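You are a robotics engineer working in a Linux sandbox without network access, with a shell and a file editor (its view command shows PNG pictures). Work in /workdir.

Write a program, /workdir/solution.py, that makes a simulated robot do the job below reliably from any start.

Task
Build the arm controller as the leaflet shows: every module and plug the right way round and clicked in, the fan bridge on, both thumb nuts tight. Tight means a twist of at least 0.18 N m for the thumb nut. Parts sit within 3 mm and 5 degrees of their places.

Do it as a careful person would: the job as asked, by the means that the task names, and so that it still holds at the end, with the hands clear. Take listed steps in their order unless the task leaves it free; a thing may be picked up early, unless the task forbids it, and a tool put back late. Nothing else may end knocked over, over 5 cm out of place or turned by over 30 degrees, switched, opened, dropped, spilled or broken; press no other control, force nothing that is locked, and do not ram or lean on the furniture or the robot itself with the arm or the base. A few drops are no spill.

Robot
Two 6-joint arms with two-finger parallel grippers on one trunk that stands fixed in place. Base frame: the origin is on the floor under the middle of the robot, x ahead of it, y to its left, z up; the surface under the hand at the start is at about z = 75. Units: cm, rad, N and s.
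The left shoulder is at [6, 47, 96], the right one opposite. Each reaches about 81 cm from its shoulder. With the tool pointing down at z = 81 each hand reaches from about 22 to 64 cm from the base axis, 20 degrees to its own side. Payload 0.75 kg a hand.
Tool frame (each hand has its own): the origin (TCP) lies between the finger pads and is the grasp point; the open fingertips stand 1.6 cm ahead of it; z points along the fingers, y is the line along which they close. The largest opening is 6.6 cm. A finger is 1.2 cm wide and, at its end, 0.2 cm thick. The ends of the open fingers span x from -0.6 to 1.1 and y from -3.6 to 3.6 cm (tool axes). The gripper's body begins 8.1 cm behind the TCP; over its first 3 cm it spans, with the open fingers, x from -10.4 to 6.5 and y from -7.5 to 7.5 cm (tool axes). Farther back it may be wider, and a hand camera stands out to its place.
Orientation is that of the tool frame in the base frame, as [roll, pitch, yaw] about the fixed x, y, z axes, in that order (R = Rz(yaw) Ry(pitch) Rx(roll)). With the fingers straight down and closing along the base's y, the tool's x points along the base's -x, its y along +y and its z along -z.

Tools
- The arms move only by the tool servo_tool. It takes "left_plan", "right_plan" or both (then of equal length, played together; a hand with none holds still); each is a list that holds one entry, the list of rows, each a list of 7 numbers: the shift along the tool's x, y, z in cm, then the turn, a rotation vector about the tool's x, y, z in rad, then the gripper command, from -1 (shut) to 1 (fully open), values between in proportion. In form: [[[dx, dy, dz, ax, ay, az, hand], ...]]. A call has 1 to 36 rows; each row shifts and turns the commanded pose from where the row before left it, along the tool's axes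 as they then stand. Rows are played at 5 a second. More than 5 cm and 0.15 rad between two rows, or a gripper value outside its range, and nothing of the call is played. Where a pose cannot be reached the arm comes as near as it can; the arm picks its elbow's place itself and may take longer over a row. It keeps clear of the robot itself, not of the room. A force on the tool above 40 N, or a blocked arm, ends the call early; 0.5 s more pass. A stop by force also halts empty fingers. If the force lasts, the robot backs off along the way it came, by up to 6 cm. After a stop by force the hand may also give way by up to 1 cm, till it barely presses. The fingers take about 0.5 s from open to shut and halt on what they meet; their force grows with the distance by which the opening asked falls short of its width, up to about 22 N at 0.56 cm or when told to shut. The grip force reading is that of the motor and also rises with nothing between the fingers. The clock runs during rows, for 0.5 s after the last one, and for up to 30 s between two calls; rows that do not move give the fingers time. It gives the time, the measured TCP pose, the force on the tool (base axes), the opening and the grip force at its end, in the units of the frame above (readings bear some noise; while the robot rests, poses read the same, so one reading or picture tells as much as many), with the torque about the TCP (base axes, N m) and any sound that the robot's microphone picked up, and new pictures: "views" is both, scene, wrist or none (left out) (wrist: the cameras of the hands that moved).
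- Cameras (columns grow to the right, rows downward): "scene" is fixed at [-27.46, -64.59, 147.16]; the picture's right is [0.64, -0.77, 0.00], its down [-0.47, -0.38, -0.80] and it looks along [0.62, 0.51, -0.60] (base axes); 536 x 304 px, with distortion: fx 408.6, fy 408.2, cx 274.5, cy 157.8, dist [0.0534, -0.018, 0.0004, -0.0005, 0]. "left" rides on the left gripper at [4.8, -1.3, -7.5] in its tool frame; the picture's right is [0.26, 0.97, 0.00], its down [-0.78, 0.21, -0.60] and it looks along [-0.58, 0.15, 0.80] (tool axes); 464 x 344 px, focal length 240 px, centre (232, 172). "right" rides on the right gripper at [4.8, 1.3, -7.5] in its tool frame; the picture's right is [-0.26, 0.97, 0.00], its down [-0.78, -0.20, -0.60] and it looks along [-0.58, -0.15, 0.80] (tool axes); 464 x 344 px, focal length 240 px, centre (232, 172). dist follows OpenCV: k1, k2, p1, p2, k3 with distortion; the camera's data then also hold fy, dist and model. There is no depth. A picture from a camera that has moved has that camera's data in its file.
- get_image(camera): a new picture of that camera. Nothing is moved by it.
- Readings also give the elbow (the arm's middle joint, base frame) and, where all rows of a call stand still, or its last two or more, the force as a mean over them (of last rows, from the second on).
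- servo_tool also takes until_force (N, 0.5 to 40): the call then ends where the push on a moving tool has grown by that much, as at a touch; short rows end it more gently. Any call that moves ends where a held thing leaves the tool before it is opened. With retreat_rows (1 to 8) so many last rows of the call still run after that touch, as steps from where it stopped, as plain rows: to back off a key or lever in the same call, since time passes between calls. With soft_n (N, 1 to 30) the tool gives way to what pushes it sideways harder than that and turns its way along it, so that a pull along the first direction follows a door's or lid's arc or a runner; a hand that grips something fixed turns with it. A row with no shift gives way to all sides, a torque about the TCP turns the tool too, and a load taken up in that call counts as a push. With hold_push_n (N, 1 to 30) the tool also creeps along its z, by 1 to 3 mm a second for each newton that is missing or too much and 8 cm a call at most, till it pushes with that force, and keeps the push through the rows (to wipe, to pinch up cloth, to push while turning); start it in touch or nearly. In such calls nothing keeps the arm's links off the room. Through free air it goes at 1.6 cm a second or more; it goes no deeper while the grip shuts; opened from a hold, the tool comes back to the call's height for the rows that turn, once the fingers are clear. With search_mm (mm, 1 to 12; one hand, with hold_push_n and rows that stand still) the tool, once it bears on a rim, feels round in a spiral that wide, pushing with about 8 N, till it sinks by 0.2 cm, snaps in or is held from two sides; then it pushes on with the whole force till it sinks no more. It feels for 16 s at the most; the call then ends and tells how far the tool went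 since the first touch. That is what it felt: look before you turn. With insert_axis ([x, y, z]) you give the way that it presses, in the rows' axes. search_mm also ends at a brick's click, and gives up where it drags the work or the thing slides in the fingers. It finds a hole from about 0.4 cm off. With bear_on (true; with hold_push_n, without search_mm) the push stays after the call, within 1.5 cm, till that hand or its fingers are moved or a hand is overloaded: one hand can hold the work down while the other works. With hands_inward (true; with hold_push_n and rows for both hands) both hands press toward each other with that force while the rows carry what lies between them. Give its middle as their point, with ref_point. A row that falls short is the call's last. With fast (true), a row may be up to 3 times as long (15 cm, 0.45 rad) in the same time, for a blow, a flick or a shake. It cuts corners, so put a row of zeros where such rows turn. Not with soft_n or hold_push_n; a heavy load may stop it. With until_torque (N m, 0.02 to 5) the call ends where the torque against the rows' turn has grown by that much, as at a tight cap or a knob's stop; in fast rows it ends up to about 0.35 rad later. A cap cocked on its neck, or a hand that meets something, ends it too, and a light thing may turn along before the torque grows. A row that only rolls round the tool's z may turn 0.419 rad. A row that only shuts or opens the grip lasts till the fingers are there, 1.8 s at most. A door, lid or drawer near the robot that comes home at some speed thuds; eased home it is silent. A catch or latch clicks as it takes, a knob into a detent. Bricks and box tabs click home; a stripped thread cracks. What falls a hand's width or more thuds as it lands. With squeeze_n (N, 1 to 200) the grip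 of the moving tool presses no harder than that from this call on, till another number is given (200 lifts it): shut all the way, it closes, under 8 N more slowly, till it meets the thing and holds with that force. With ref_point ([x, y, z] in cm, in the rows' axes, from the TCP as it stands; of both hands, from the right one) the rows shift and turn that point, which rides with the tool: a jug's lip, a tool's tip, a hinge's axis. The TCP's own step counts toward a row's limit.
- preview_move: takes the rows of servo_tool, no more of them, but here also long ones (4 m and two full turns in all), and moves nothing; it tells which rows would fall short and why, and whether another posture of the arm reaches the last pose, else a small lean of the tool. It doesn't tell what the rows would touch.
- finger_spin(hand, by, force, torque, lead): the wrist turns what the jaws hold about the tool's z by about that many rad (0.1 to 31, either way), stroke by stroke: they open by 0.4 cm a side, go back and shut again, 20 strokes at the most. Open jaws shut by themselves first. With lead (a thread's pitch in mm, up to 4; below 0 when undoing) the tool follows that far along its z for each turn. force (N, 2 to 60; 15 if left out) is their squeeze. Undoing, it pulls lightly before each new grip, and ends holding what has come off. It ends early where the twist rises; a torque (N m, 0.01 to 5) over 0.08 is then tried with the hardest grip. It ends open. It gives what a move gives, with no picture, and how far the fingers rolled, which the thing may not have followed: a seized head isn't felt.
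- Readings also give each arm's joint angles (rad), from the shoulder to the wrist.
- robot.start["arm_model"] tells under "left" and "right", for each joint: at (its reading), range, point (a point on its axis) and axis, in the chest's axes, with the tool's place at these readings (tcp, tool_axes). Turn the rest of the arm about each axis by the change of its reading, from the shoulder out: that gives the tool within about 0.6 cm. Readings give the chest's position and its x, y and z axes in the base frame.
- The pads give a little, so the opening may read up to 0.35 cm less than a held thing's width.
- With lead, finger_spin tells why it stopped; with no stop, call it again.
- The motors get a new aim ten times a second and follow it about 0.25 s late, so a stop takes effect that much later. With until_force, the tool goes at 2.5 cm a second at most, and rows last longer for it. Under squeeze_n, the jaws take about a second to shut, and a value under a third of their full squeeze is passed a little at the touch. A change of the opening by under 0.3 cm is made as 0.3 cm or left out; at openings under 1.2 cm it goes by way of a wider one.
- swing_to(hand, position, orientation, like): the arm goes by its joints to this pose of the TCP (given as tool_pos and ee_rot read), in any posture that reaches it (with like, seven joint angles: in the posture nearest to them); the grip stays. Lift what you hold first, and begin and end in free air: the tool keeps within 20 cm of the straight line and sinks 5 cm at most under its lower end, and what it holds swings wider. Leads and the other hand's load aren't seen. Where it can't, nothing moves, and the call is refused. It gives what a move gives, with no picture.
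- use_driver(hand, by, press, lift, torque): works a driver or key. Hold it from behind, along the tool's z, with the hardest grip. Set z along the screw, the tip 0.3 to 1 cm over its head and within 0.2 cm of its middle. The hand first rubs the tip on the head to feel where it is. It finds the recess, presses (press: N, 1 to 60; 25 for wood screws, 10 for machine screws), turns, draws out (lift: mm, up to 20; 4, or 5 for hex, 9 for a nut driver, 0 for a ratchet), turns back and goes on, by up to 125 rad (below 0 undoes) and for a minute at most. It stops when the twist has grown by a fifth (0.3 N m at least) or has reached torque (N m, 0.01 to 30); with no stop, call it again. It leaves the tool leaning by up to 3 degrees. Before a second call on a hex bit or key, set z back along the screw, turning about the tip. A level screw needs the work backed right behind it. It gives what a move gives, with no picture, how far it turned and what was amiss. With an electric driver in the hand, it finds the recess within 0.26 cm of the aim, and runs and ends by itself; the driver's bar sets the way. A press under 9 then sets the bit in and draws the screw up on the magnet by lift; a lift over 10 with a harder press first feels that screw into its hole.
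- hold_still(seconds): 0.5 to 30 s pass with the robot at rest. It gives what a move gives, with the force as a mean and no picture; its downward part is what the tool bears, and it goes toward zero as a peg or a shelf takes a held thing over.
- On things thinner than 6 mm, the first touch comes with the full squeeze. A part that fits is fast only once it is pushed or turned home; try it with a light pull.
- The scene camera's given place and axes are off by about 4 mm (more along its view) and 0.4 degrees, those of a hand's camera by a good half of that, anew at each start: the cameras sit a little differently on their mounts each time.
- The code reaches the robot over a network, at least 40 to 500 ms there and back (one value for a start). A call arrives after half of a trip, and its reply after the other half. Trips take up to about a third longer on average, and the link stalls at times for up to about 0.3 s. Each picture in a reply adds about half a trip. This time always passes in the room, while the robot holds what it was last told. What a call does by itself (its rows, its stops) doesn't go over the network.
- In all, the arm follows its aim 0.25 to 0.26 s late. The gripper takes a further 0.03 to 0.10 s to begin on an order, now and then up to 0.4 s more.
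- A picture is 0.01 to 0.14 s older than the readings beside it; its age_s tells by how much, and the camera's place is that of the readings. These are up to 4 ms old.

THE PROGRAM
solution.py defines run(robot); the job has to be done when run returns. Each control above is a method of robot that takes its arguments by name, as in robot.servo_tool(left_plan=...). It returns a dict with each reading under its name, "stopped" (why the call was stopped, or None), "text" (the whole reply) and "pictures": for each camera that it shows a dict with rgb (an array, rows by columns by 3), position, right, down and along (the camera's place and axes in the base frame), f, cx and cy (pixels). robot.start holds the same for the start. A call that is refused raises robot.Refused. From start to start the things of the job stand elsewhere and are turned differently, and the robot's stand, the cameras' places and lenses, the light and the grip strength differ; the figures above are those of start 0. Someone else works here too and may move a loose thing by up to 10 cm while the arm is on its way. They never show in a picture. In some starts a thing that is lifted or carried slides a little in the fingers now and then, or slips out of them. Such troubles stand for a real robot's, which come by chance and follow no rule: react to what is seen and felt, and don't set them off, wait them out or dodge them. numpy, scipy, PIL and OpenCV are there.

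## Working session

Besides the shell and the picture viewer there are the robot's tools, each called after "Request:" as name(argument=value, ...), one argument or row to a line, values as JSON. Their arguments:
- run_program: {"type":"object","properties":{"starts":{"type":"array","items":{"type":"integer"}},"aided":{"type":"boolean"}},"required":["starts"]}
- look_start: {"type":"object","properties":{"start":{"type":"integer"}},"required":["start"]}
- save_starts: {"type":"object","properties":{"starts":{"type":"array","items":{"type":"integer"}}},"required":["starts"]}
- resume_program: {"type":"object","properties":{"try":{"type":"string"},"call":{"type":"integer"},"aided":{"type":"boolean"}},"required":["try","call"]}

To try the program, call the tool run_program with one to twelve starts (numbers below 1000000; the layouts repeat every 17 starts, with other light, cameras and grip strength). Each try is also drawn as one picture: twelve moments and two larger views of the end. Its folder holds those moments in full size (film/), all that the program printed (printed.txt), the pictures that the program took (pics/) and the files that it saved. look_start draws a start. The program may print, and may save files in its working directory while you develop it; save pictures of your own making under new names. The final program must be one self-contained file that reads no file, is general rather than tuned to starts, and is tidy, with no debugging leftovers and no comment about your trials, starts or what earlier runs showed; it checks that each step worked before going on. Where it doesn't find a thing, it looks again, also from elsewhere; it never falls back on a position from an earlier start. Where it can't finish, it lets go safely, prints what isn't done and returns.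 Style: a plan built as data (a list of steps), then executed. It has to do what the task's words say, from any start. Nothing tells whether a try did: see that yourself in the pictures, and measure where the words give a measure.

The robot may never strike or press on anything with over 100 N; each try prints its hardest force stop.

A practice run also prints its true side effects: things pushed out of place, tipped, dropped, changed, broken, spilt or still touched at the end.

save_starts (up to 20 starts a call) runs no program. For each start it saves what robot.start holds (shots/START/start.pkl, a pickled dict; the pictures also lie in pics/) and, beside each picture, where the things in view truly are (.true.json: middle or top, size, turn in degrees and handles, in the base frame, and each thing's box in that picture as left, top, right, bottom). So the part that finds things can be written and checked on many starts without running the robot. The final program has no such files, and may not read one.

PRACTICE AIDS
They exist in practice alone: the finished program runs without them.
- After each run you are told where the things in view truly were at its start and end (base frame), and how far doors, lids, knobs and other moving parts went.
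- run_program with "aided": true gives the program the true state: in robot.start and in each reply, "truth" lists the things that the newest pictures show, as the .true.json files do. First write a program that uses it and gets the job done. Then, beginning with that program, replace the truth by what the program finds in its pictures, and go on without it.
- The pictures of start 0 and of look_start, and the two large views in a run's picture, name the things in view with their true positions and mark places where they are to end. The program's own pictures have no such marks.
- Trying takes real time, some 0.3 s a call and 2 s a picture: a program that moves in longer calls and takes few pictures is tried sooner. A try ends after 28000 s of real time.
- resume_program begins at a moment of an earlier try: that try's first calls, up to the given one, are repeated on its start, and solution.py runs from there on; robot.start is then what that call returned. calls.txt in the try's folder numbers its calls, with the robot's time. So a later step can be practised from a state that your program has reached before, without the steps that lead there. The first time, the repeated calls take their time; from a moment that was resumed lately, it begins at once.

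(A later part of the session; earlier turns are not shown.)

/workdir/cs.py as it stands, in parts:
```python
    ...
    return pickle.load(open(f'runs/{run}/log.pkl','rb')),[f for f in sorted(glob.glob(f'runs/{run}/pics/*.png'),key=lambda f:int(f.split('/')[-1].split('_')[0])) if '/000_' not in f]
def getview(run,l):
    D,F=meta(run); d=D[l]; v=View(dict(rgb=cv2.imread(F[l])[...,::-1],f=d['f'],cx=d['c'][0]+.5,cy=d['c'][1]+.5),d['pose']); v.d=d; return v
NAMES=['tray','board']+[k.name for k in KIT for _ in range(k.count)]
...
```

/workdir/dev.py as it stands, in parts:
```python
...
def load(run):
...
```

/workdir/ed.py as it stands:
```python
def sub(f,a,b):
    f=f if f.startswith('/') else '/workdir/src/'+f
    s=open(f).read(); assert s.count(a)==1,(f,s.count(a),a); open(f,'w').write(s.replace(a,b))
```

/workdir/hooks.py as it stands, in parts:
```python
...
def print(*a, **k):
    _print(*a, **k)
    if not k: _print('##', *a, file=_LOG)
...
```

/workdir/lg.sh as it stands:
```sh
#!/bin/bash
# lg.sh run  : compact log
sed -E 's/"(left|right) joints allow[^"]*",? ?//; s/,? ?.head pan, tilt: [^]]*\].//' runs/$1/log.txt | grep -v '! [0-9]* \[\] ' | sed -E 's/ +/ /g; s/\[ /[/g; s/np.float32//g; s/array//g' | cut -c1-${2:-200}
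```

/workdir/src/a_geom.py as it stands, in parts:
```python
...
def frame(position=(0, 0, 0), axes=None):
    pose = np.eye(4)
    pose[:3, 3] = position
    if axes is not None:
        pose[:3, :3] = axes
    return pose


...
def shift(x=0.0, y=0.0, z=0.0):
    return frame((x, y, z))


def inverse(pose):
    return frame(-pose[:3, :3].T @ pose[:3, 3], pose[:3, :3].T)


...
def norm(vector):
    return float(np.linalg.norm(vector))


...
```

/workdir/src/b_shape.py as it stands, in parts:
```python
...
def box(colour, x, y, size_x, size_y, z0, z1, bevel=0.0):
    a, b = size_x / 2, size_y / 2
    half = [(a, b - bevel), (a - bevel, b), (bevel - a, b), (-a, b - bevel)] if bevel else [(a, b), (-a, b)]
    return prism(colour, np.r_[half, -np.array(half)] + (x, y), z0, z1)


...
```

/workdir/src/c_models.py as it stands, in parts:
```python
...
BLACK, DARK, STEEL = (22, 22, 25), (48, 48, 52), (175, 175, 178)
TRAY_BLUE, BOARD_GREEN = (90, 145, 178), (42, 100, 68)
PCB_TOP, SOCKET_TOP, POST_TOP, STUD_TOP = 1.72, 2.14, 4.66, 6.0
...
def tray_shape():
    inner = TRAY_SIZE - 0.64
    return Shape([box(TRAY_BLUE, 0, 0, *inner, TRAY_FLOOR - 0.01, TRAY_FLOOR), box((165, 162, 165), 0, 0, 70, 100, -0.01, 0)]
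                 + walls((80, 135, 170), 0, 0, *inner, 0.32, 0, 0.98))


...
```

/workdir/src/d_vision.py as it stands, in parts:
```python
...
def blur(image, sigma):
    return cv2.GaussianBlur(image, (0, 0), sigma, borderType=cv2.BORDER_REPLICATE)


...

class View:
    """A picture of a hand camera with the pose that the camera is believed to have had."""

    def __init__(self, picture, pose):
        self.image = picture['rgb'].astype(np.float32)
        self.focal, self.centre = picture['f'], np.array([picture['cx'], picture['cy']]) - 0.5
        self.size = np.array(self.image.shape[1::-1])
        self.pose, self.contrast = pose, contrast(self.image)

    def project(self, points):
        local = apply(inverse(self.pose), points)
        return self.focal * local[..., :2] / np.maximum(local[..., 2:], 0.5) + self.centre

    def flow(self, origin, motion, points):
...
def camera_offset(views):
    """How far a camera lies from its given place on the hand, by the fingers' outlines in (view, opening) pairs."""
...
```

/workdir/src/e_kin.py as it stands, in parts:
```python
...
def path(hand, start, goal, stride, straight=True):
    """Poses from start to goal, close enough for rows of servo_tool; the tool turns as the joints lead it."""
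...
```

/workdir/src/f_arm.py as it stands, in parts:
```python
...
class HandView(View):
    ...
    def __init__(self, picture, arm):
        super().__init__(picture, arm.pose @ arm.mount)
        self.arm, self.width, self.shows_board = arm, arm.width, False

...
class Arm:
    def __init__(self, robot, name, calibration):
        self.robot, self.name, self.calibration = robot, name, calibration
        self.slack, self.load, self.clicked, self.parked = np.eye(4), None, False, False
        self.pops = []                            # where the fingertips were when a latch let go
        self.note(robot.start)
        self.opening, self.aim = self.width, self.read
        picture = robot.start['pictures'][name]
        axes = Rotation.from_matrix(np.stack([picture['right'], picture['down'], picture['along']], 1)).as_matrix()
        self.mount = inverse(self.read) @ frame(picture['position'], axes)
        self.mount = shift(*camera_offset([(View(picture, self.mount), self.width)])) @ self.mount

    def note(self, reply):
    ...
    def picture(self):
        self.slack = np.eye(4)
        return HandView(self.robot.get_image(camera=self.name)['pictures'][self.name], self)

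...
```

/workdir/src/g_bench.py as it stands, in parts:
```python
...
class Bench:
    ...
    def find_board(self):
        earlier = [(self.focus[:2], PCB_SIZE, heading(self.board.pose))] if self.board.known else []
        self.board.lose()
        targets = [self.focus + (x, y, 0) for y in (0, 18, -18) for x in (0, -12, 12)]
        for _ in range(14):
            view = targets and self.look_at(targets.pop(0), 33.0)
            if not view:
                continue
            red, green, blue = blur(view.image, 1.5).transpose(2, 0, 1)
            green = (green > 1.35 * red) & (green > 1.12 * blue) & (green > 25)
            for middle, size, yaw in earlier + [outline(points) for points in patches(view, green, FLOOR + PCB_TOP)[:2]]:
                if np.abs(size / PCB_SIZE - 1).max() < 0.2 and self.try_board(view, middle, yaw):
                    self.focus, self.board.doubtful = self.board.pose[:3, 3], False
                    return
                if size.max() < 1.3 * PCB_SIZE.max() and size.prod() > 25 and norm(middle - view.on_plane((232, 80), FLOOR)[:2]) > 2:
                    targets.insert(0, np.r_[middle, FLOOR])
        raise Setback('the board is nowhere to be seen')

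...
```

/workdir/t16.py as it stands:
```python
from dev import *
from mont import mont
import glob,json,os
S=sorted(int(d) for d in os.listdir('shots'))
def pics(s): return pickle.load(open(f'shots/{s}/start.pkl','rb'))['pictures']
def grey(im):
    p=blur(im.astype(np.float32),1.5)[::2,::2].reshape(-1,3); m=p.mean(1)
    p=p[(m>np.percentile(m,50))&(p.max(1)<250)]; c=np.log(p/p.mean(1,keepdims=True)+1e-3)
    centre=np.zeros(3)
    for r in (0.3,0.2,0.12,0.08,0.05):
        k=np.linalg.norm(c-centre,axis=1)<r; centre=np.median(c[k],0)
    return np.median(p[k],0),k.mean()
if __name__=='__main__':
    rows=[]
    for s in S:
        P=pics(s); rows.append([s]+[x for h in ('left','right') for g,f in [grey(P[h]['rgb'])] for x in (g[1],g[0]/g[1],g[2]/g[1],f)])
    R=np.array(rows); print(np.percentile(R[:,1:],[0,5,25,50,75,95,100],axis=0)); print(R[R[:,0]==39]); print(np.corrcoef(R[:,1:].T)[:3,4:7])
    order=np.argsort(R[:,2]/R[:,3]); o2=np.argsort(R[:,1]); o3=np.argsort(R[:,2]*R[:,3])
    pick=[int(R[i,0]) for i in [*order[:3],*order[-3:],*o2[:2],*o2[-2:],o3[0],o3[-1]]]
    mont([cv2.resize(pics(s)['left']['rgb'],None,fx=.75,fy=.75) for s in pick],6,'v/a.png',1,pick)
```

View /workdir/v/a.png

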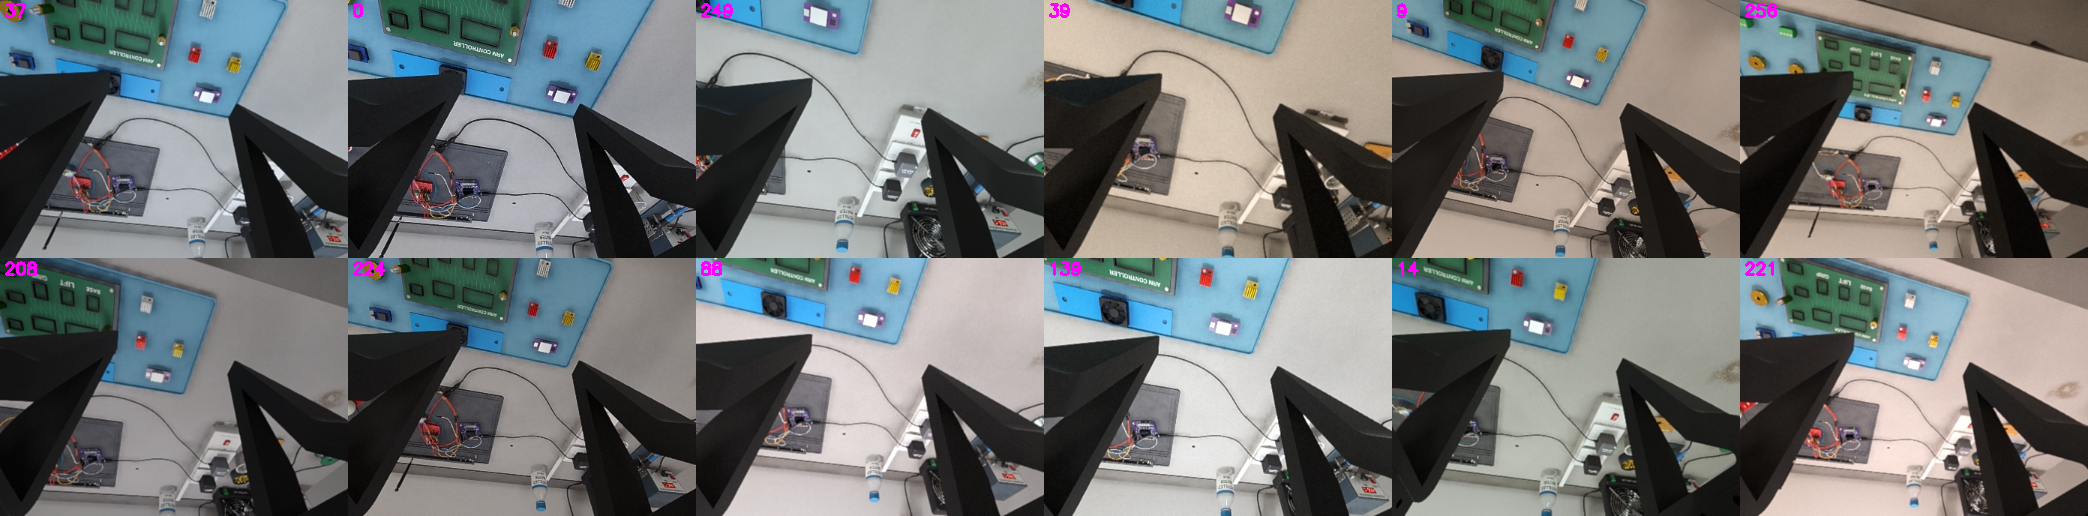

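```bash
cd /workdir && export OMP_NUM_THREADS=1 && python3 - <<'E'
from ed import sub
sub('d_vision.py','''class View:
    """A picture of a hand camera with the pose that the camera is believed to have had."""

    def __init__(self, picture, pose):
        self.image = picture['rgb'].astype(np.float32)
''','''def white_balance(rgb):
    """The gains that give the table, which is the bright grey that fills most of a picture, its usual colour."""
    colours = blur(rgb.astype(np.float32), 1.5).reshape(-1, 3) + 1
    colours = colours[colours.mean(1) >= np.median(colours.mean(1))]
    hues, grey = np.log(colours / colours.mean(1, keepdims=True)), np.zeros(3)
    for reach in (0.3, 0.2, 0.12, 0.08):
        distances = np.linalg.norm(hues - grey, axis=1)
        alike = distances <= max(reach, distances.min())
        grey = np.median(hues[alike], 0)
    return np.float32(TABLE_GREY / np.median(colours[alike], 0))


class View:
    """A picture of a hand camera with the pose that the camera is believed to have had."""

    def __init__(self, picture, pose, gains=1.0):
        self.image = picture['rgb'].astype(np.float32) * gains
''')
sub('c_models.py','TRAY_BLUE, BOARD_GREEN = (90, 145, 178), (42, 100, 68)','TABLE_GREY, TRAY_BLUE, BOARD_GREEN = (165, 162, 165), (90, 145, 178), (42, 100, 68)')
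sub('c_models.py','box((165, 162, 165), 0, 0, 70','box(TABLE_GREY, 0, 0, 70')
sub('f_arm.py','super().__init__(picture, arm.pose @ arm.mount)','super().__init__(picture, arm.pose @ arm.mount, arm.gains)')
sub('f_arm.py','''        self.mount = inverse(self.read) @ frame(picture['position'], axes)
        self.mount = shift(*camera_offset([(View(picture, self.mount), self.width)])) @ self.mount
''','''        self.mount, self.gains = inverse(self.read) @ frame(picture['position'], axes), white_balance(picture['rgb'])
        self.mount = shift(*camera_offset([(View(picture, self.mount, self.gains), self.width)])) @ self.mount
''')
E
cat > t17.py <<'E'
from t16 import *
T=[];B=[];O=[];G=[]
for s in S:
    st=pickle.load(open(f'shots/{s}/start.pkl','rb'))
    for h in ('left','right'):
        p=st['pictures'][h]; g=white_balance(p['rgb']); G.append(g)
        tool=frame(st[h+'_tool_pos'],Rotation.from_euler('xyz',st[h+'_ee_rot']).as_matrix())
        M=inverse(tool)@frame(p['position'],Rotation.from_matrix(np.stack([p['right'],p['down'],p['along']],1)).as_matrix())
        O.append([s,*camera_offset([(View(p,M),6.6)]),*camera_offset([(View(p,M,g),6.6)])])
        im=blur(p['rgb'].astype(np.float32)*g,1.5)[:200].reshape(-1,3); r,gr,b=im.T
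        t=im[(b>1.2*r)&(gr>1.1*r)&(b>0.98*gr)&(b>60)&(r>0.4*gr)]; q=im[(gr>1.25*r)&(gr>1.05*b)&(gr>25)]
        if len(t)>3000: T.append(np.percentile(np.c_[t[:,2]/t[:,0],t[:,1]/t[:,0],t[:,2]/t[:,1],t[:,2]],[15,50],axis=0).ravel())
        if len(q)>3000: B.append(np.percentile(np.c_[q[:,1]/q[:,0],q[:,1]/q[:,2],q[:,1]],[15,50],axis=0).ravel())
for X in (T,B,G): print(len(X)); print(np.percentile(X,[0,5,50,95,100],axis=0))
O=np.array(O); print('offset mm',np.percentile(O[:,1:4]*10,[0,2,50,98,100],axis=0)); print('change',np.abs(O[:,1:4]-O[:,4:]).max(0)*10, O[np.argsort(-np.abs(O[:,1:4]-O[:,4:]).max(1))[:4]])
E
python3 t17.py
```

```text
169
[[  1.49   1.29   1.15 109.83   1.55   1.33   1.16 159.77]
 [  1.56   1.33   1.16 114.72   1.63   1.39   1.18 164.68]
 [  1.66   1.39   1.19 139.14   1.75   1.45   1.2  174.35]
 [  1.78   1.45   1.22 150.92   1.85   1.51   1.23 183.19]
 [  1.84   1.5    1.23 157.94   1.92   1.55   1.25 196.78]]
144
[[  1.32   1.08  49.16   1.44   1.13  75.92]
 [  1.35   1.09  52.13   1.53   1.16  82.35]
 [  1.42   1.13  61.61   1.68   1.21  92.69]
 [  1.51   1.19  73.08   1.85   1.28 103.86]
 [  1.6    1.22  83.09   1.92   1.31 118.08]]
170
[[0.72 0.73 0.77]
 [0.81 0.83 0.86]
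 [0.95 0.97 1.03]
 [1.12 1.13 1.22]
 [1.58 1.57 1.62]]
offset mm [[-6.01 -3.43 -7.22]
 [-4.16 -2.55 -5.22]
 [-0.13 -0.02 -0.56]
 [ 3.57  2.65  4.14]
 [ 4.23  3.92  4.76]]
change [0.06 0.05 0.2 ] [[240.     0.23  -0.13  -0.42   0.24  -0.13  -0.44]
 [211.     0.27  -0.16   0.04   0.27  -0.16   0.05]
 [  1.     0.01   0.06  -0.25   0.01   0.06  -0.24]
 [212.     0.04  -0.03  -0.16   0.04  -0.03  -0.15]]
```

```bash
cd /workdir && export OMP_NUM_THREADS=1 && python3 - <<'E'
from ed import sub
sub('g_bench.py','(green > 1.35 * red) & (green > 1.12 * blue)','(green > 1.25 * red) & (green > 1.03 * blue)')
sub('/workdir/cs.py',"""f=d['f'],cx=d['c'][0]+.5,cy=d['c'][1]+.5),d['pose']); v.d=d""","""f=d['f'],cx=d['c'][0]+.5,cy=d['c'][1]+.5),d['pose'],gains(run,d['arm'])); v.d=d""")
sub('/workdir/cs.py',"def getview(","""@functools.lru_cache(8)
def gains(run,arm):
    import os
    f=f'runs/{run}/pics/000_{arm}.png'
    return white_balance(cv2.imread(f)[...,::-1]) if os.path.exists(f) else 1/0
def getview(""")
E
ls runs/032_start21/pics | head -4; ./lg.sh 032_start21 190 | awk '/second stud/{f=1} f' | head -90
```

```text
000_left.json
000_left.png
000_right.json
000_right.png
== screw_on ('thumb nut', 'second stud') t 1444
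 route thumb nut 16.3 right spot [39.3 -1.66] up [0. 0. 1.] 1.9s
pick thumb nut right across [-1. 0. 0.] tilt 0.12 at [45.05 -10.21 75.49] call 1019
 look 100 right board 0.71 [0.3 -0.5 0.3 0.1 -0.2 -0.1] sd [0.4 0.4 0.4]
 follow thumb nut 0.91 1.00 [0.1 0.1 0.2 0. -0. 1.3]
 look 101 right board 0.51 [0.3 -0.1 -0.1 0. -0.1 -0. ] sd [0.5 0.5 0.5]
 follow thumb nut 0.87 1.00 [-0. 0.2 0.3 0. 0. -0. ]
 ease 6 steps, left -0.01 [0.6 -0.5] F [-5.6 -5. 1.7]
 holds w 2.43 [0. 0.7 0.1 0.3 -0. -0. ]
 withdraw 5 steps worst 2.1
 carried 9 rows, top 4.8 off [2. 2. 9.]
 look 102 right board 0.75 [-1.3 -0.7 -0.2 0.1 -0.3 -0.2] sd [0.2 0.2 0.3]
 in hand [0.2 0.4 0.1 0.2 0.1 0. ] | 0.55 [0.3 0.1 0. ] 0.57 [0.3 0.1 0.2] 0.59 [0.7 -0.2 1.9]
 ease 11 steps, left 0.16 [0.8 0.7] F [1.5 2.3 11. ]
 withdraw 9 steps worst 2.3
 route thumb nut 4.0 left 0.5s
pick thumb nut left across [-0.7 0.7 0. ] tilt -0.00 at [39.39 -1.57 75.4 ] call 1060
 look 103 left board 0.64 [0.3 -0. 0.6 -0. 0. -0. ] sd [0.2 0.2 0.2]
 follow thumb nut 0.86 1.00 [0.4 0.8 0. -0. -0. 1.1]
 look 104 left board 0.57 [-0.1 0. 0.6 -0.1 -0.1 -0. ] sd [0.2 0.1 0.2]
 follow thumb nut 0.77 1.00 [-0. -0.2 0.2 0. -0. -1.4]
 ease 11 steps, left -0.33 [0.2 0.7] F [2.7 -5.9 3. ]
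 holds w 2.48 [-0.4 -0.4 3.3 0.2 -0.2 0. ]
 withdraw 4 steps worst 4.7
 carried 8 rows, top 9.3 off [2. 0. 1.]
 look 105 left board 0.79 [-0.3 -0.6 -0. -0.1 -0. -0.1] sd [0.1 0.1 0.2]
 in hand [-0.4 -0.1 3.8 0.4 -0.4 -0.1] | 0.73 [-0.3 -0.5 -0.3] 0.77 [1. -3.1 -0.7] 0.78 [0.3 -2.4 -3.1]
 look 106 left board 0.75 [-0.3 -0.2 0.5 -0.1 0.1 -0.1] sd [0.1 0.1 0.2]
 in hand [-0.4 -0.1 3.8 0.4 -0.4 -0. ] | 0.74 [-0.3 -0.4 -0.3] 0.77 [1.1 -3.1 -0.5] 0.77 [0.3 -2.3 -2.7]
 ease 10 steps, left 0.13 [-0.1 0.3] F [2.8 -2.7 9.4]
 press 2 steps NO CLICK F [-3.64 3.64 12.66] moved [-0. 0.1 -0.2]
 press 0 steps NO CLICK F [-3.64 3.64 12.66] moved [0. 0. 0.]
 roll -0.89 -> 2.69 T 0.040 F [2.3 -3.7 10.8] w 2.48 moved [-1.1 0.3 -1.1]
 look 107 left board 0.13 [-1.4 2.8 0.6 -0.1 -0.4 0.4] sd [0.1 0.1 0.1]
## setback: the thumb nut is not to be seen in its place
 look 108 left board 0.35 [12.9 -10.2 -0.4 0.1 0.1 0.8] sd [0.4 0.3 0.3]
 identify red driver 0.37 [39.04 18.83 77.12]
 identify thumb nut 0.43 [43.99 27.26 75.4 ]
 identify regulator 0.32 [40.95 13.3 80.52]
 identify yellow driver 0.61 [38.48 13.83 77.12]
 identify thumb nut 0.58 [42.37 5.1 80.52]
 identify regulator 0.28 [40.94 10.98 80.52]
 identify thumb nut 0.58 [41.16 4.83 80.52]
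 identify yellow driver 0.38 [40.52 14.76 78.17]
 identify thumb nut 0.27 [43.7 5.48 80.52]
 identify terminal plug 0.42 [35.51 18.26 75.4 ]
 identify terminal plug 0.77 [37.14 6.12 77.12]
 identify processor 0.40 [67.12 17.56 75. ]
 identify processor 0.36 [67.21 15.06 75. ]
 identify terminal plug 0.27 [36.71 10.17 77.12]
 hunches [('terminal plug', (0.77), [36.8, 6.6, 78.2]), ('yellow driver', (0.61), [38.8, 14.5, 78.2]), ('thumb nut', (0.58), [42.2, 5.0, 81.2]), ('thumb nut', (0.58), [42.2, 5.0, 81.2]), ('t
 look 109 left board 0.37 [13.6 -10.3 -0.2 -0.1 0.1 1. ] sd [0.5 0.4 0.3]
 look 110 left board 0.06 [-3.4 1. -0.8 -0.1 -0.1 0.2] sd [0.3 0.5 0.4]
 look 111 left board 0.21 [-0.8 -12.3 -0.3 0.1 -0.1 0.8] sd [0.2 0.3 0.2]
 settle thumb nut 3 0.73 (([41.93, 4.92, 81.71]), ([0.01, 0.01, 1. ]))
 route thumb nut 1.5 left 0.3s
pick thumb nut left across [0. 1. 0.] tilt -0.01 at [41.93 4.92 81.03] call 1113
 look 112 left board 0.41 [13.8 -8.8 0.3 0.1 -0. 1.4] sd [0.2 0.2 0.2]
 follow thumb nut 0.66 1.00 [0.2 0.4 0.1 0. -0. -0.2]
 look 113 left board 0.44 [14.2 -8.8 0.1 0.2 -0.2 1.6] sd [0.1 0.1 0.2]
 follow thumb nut 0.50 1.00 [-0.2 0.4 0.3 0. -0. 0.9]
 ease 7 steps, left -0.22 [-1.1 0.1] F [1.6 -2.5 1. ]
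 holds w 2.48 [1.1 0. 2.2 0. -0. -0. ]
 withdraw 6 steps worst 4.3
 carried 5 rows, top 9.4 off [7. 6. 3.]
 look 114 left board 0.37 [-3.9 0.2 -0.8 0.3 0. -2.4] sd [0.2 0.2 0.2]
 in hand [1.4 0. 2.4 -0.5 -0.2 0.1] | 0.77 [-0.3 -0.2 -0.1] 0.77 [-0.1 -0.5 -0.2] 0.78 [-0.8 0.2 -1.9]
## setback: the board is not where it was
 carried 12 rows, top 9.2 off [-43. -65. 43.]
 look 115 left board 0.01 [-10.5 3.6 -1.7 0. -0.1 -0.8] sd [0.1 0.1 0.1]
 in hand [0.3 0. 2.3 0.3 -0.4 -0.2] | 0.68 [0.9 -0.1 -0.4] 0.69 [2.1 -2.4 -0.2] 0.69 [1.8 -2.1 -1.4]
 ease 0 steps, left 5.46 [-44.4 -66.2] F [-19.6 3.4 26.4]
 ! 1138 ['stopped in row 1 (left hand): the force on the tool passed its limit at 40 N (the readings are from after the stop); the commanded pose is now the measured one'] F [-16.88 -0.2 24.
 withdraw 9 steps worst 4.7
 look 117 left board 0.12 [-9.1 31.5 -0.6 -0. -0. -0.2] sd [0.9 1. 0.5]
 look 117 left board 0.10 [-25.1 -16. 0.4 -0. -0.1 -0.6] sd [0.9 1. 0.5]
 look 117 left board 0.12 [-9.1 31.5 -0.6 -0. -0. -0.2] sd [0.9 1. 0.5]
 look 117 left board 0.12 [-9.1 31.5 -0.6 -0. -0. -0.2] sd [0.9 1. 0.5]
 look 118 left board 0.16 [0.2 38.1 0. 0. -0. -0.7] sd [0.9 1. 0.5]
 look 118 left board 0.08 [-26.9 -17. -0. 0. -0. 0.4] sd [0.9 1. 0.6]
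 look 118 left board 0.16 [0.2 38.1 0. 0. -0. -0.7] sd [0.9 1. 0.5]
 look 118 left board 0.16 [0.2 38.1 0. 0. -0. -0.7] sd [0.9 1. 0.5]
 look 119 left board 0.15 [0.5 38.5 -0. 0. -0. -0.5] sd [0.9 1. 0.5]
 look 119 left board 0.09 [-26.3 -16.6 -0. 0. -0. 0. ] sd [0.9 1. 0.6]
 look 119 left board 0.15 [0.5 38.5 -0. 0. -0. -0.5] sd [0.9 1. 0.5]
 look 119 left board 0.15 [0.5 38.5 -0. 0. -0. -0.5] sd [0.9 1. 0.5]
 look 120 left board 0.16 [1.4 38.7 0.1 0. -0. -0.4] sd [0.9 1. 0.5]
 look 120 left board 0.09 [-26.1 -15.8 -0.2 0. -0. -0.1] sd [0.9 1. 0.6]
 look 120 left board 0.16 [1.4 38.7 0.1 0. -0. -0.4] sd [0.9 1. 0.5]
 look 120 left board 0.16 [1.4 38.7 0.1 0. -0. -0.4] sd [0.9 1. 0.5]
```

```bash
cd /workdir && ls && wc -l src/* && cat build.py && cat src/a_geom.py
```

```text
P.json
__pycache__
build.py
bundle.log
bundle.py
cr.py
cs.py
d_vision_old.py
data.py
dev.py
drops.py
ed.py
fake.py
fing.npy
fing.py
head0.py
hooks.py
kin0.py
lg.sh
lib.py
m.py
mkset.py
models_dev.py
mont.py
nutset.pkl
nutset.py
old
ov.py
pics
poses.pkl
r14.pkl
r15.pkl
runs
scene_dev.py
set31.pkl
shots
solution.py
src
start0
t1.py
t10.py
t11.py
t12.py
t13.py
t14.py
t15.py
t16.py
t17.py
t2.py
t3.py
t4.py
t5.py
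t6.py
t7.py
t8.py
t9.py
up.py
v
x1.py
x2.py
x3_nut.py
x4_drop.py
   88 src/a_geom.py
   66 src/b_shape.py
  148 src/c_models.py
  324 src/d_vision.py
   58 src/e_kin.py
  274 src/f_arm.py
  452 src/g_bench.py
  170 src/h_grasp.py
  292 src/i_steps.py
   68 src/j_plan.py
 1940 total
import glob,sys
text=''.join(open(f).read() for f in sorted(glob.glob('/workdir/src/*.py')))
if 'final' not in sys.argv: text+=open('/workdir/hooks.py').read()
for extra in sys.argv[1:]:
    if extra.endswith('.py'): text+=open(extra).read()
compile(text,'solution.py','exec'); open('/workdir/solution.py','w').write(text)
from collections import deque, namedtuple
from itertools import islice
from operator import attrgetter

import cv2
import numpy as np
from scipy import sparse
from scipy.linalg import block_diag
from scipy.spatial.transform import Rotation


# ---------------------------------------------------------------- poses (4 x 4, cm)

def frame(position=(0, 0, 0), axes=None):
    pose = np.eye(4)
    pose[:3, 3] = position
    if axes is not None:
        pose[:3, :3] = axes
    return pose


def turn(x=0.0, y=0.0, z=0.0):
    """Pose of a pure turn, given as a rotation vector."""
    return frame(axes=Rotation.from_rotvec([x, y, z]).as_matrix())


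def shift(x=0.0, y=0.0, z=0.0):
    return frame((x, y, z))


def inverse(pose):
    return frame(-pose[:3, :3].T @ pose[:3, 3], pose[:3, :3].T)


def apply(pose, points):
    return np.asarray(points, float) @ pose[:3, :3].T + pose[:3, 3]


def to_vector(pose):
    return np.r_[pose[:3, 3], Rotation.from_matrix(pose[:3, :3]).as_rotvec()]


def from_vector(vector):
    return frame(vector[:3], Rotation.from_rotvec(vector[3:]).as_matrix())


def heading(pose):
    return float(np.arctan2(pose[1, 0] - pose[0, 1], pose[0, 0] + pose[1, 1]))


def slant(pose):
    """The angle between a pose's z and the plumb line."""
    return float(np.arccos(np.clip(pose[2, 2], -1, 1)))


def offset(pose, other):
    """How far a pose lies from another sideways and upward, and by what angle."""
    way = to_vector(inverse(other) @ pose)
    return norm(way[:2]), way[2], norm(way[3:])


def levelled(pose):
    """The upright pose at the same place whose x lies under the most level of this pose's axes."""
    x, y = pose[:2, np.argmin(np.abs(pose[2, :3]))]
    return shift(*pose[:3, 3]) @ turn(z=np.arctan2(y, x))


def lattice(low, high, spacing):
    """Points that fill a box, its corners among them."""
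    lines = [np.linspace(a, b, int(np.ceil((b - a) / spacing)) + 1) for a, b in zip(low, high)]
    return np.stack(np.meshgrid(*lines), -1).reshape(-1, len(lines))


def wrap(angle):
    return (angle + np.pi) % (2 * np.pi) - np.pi


def norm(vector):
    return float(np.linalg.norm(vector))


def unit(vector):
    return np.asarray(vector, float) / norm(vector)


def spreads(*values):
    return np.diag(np.square(values))
```

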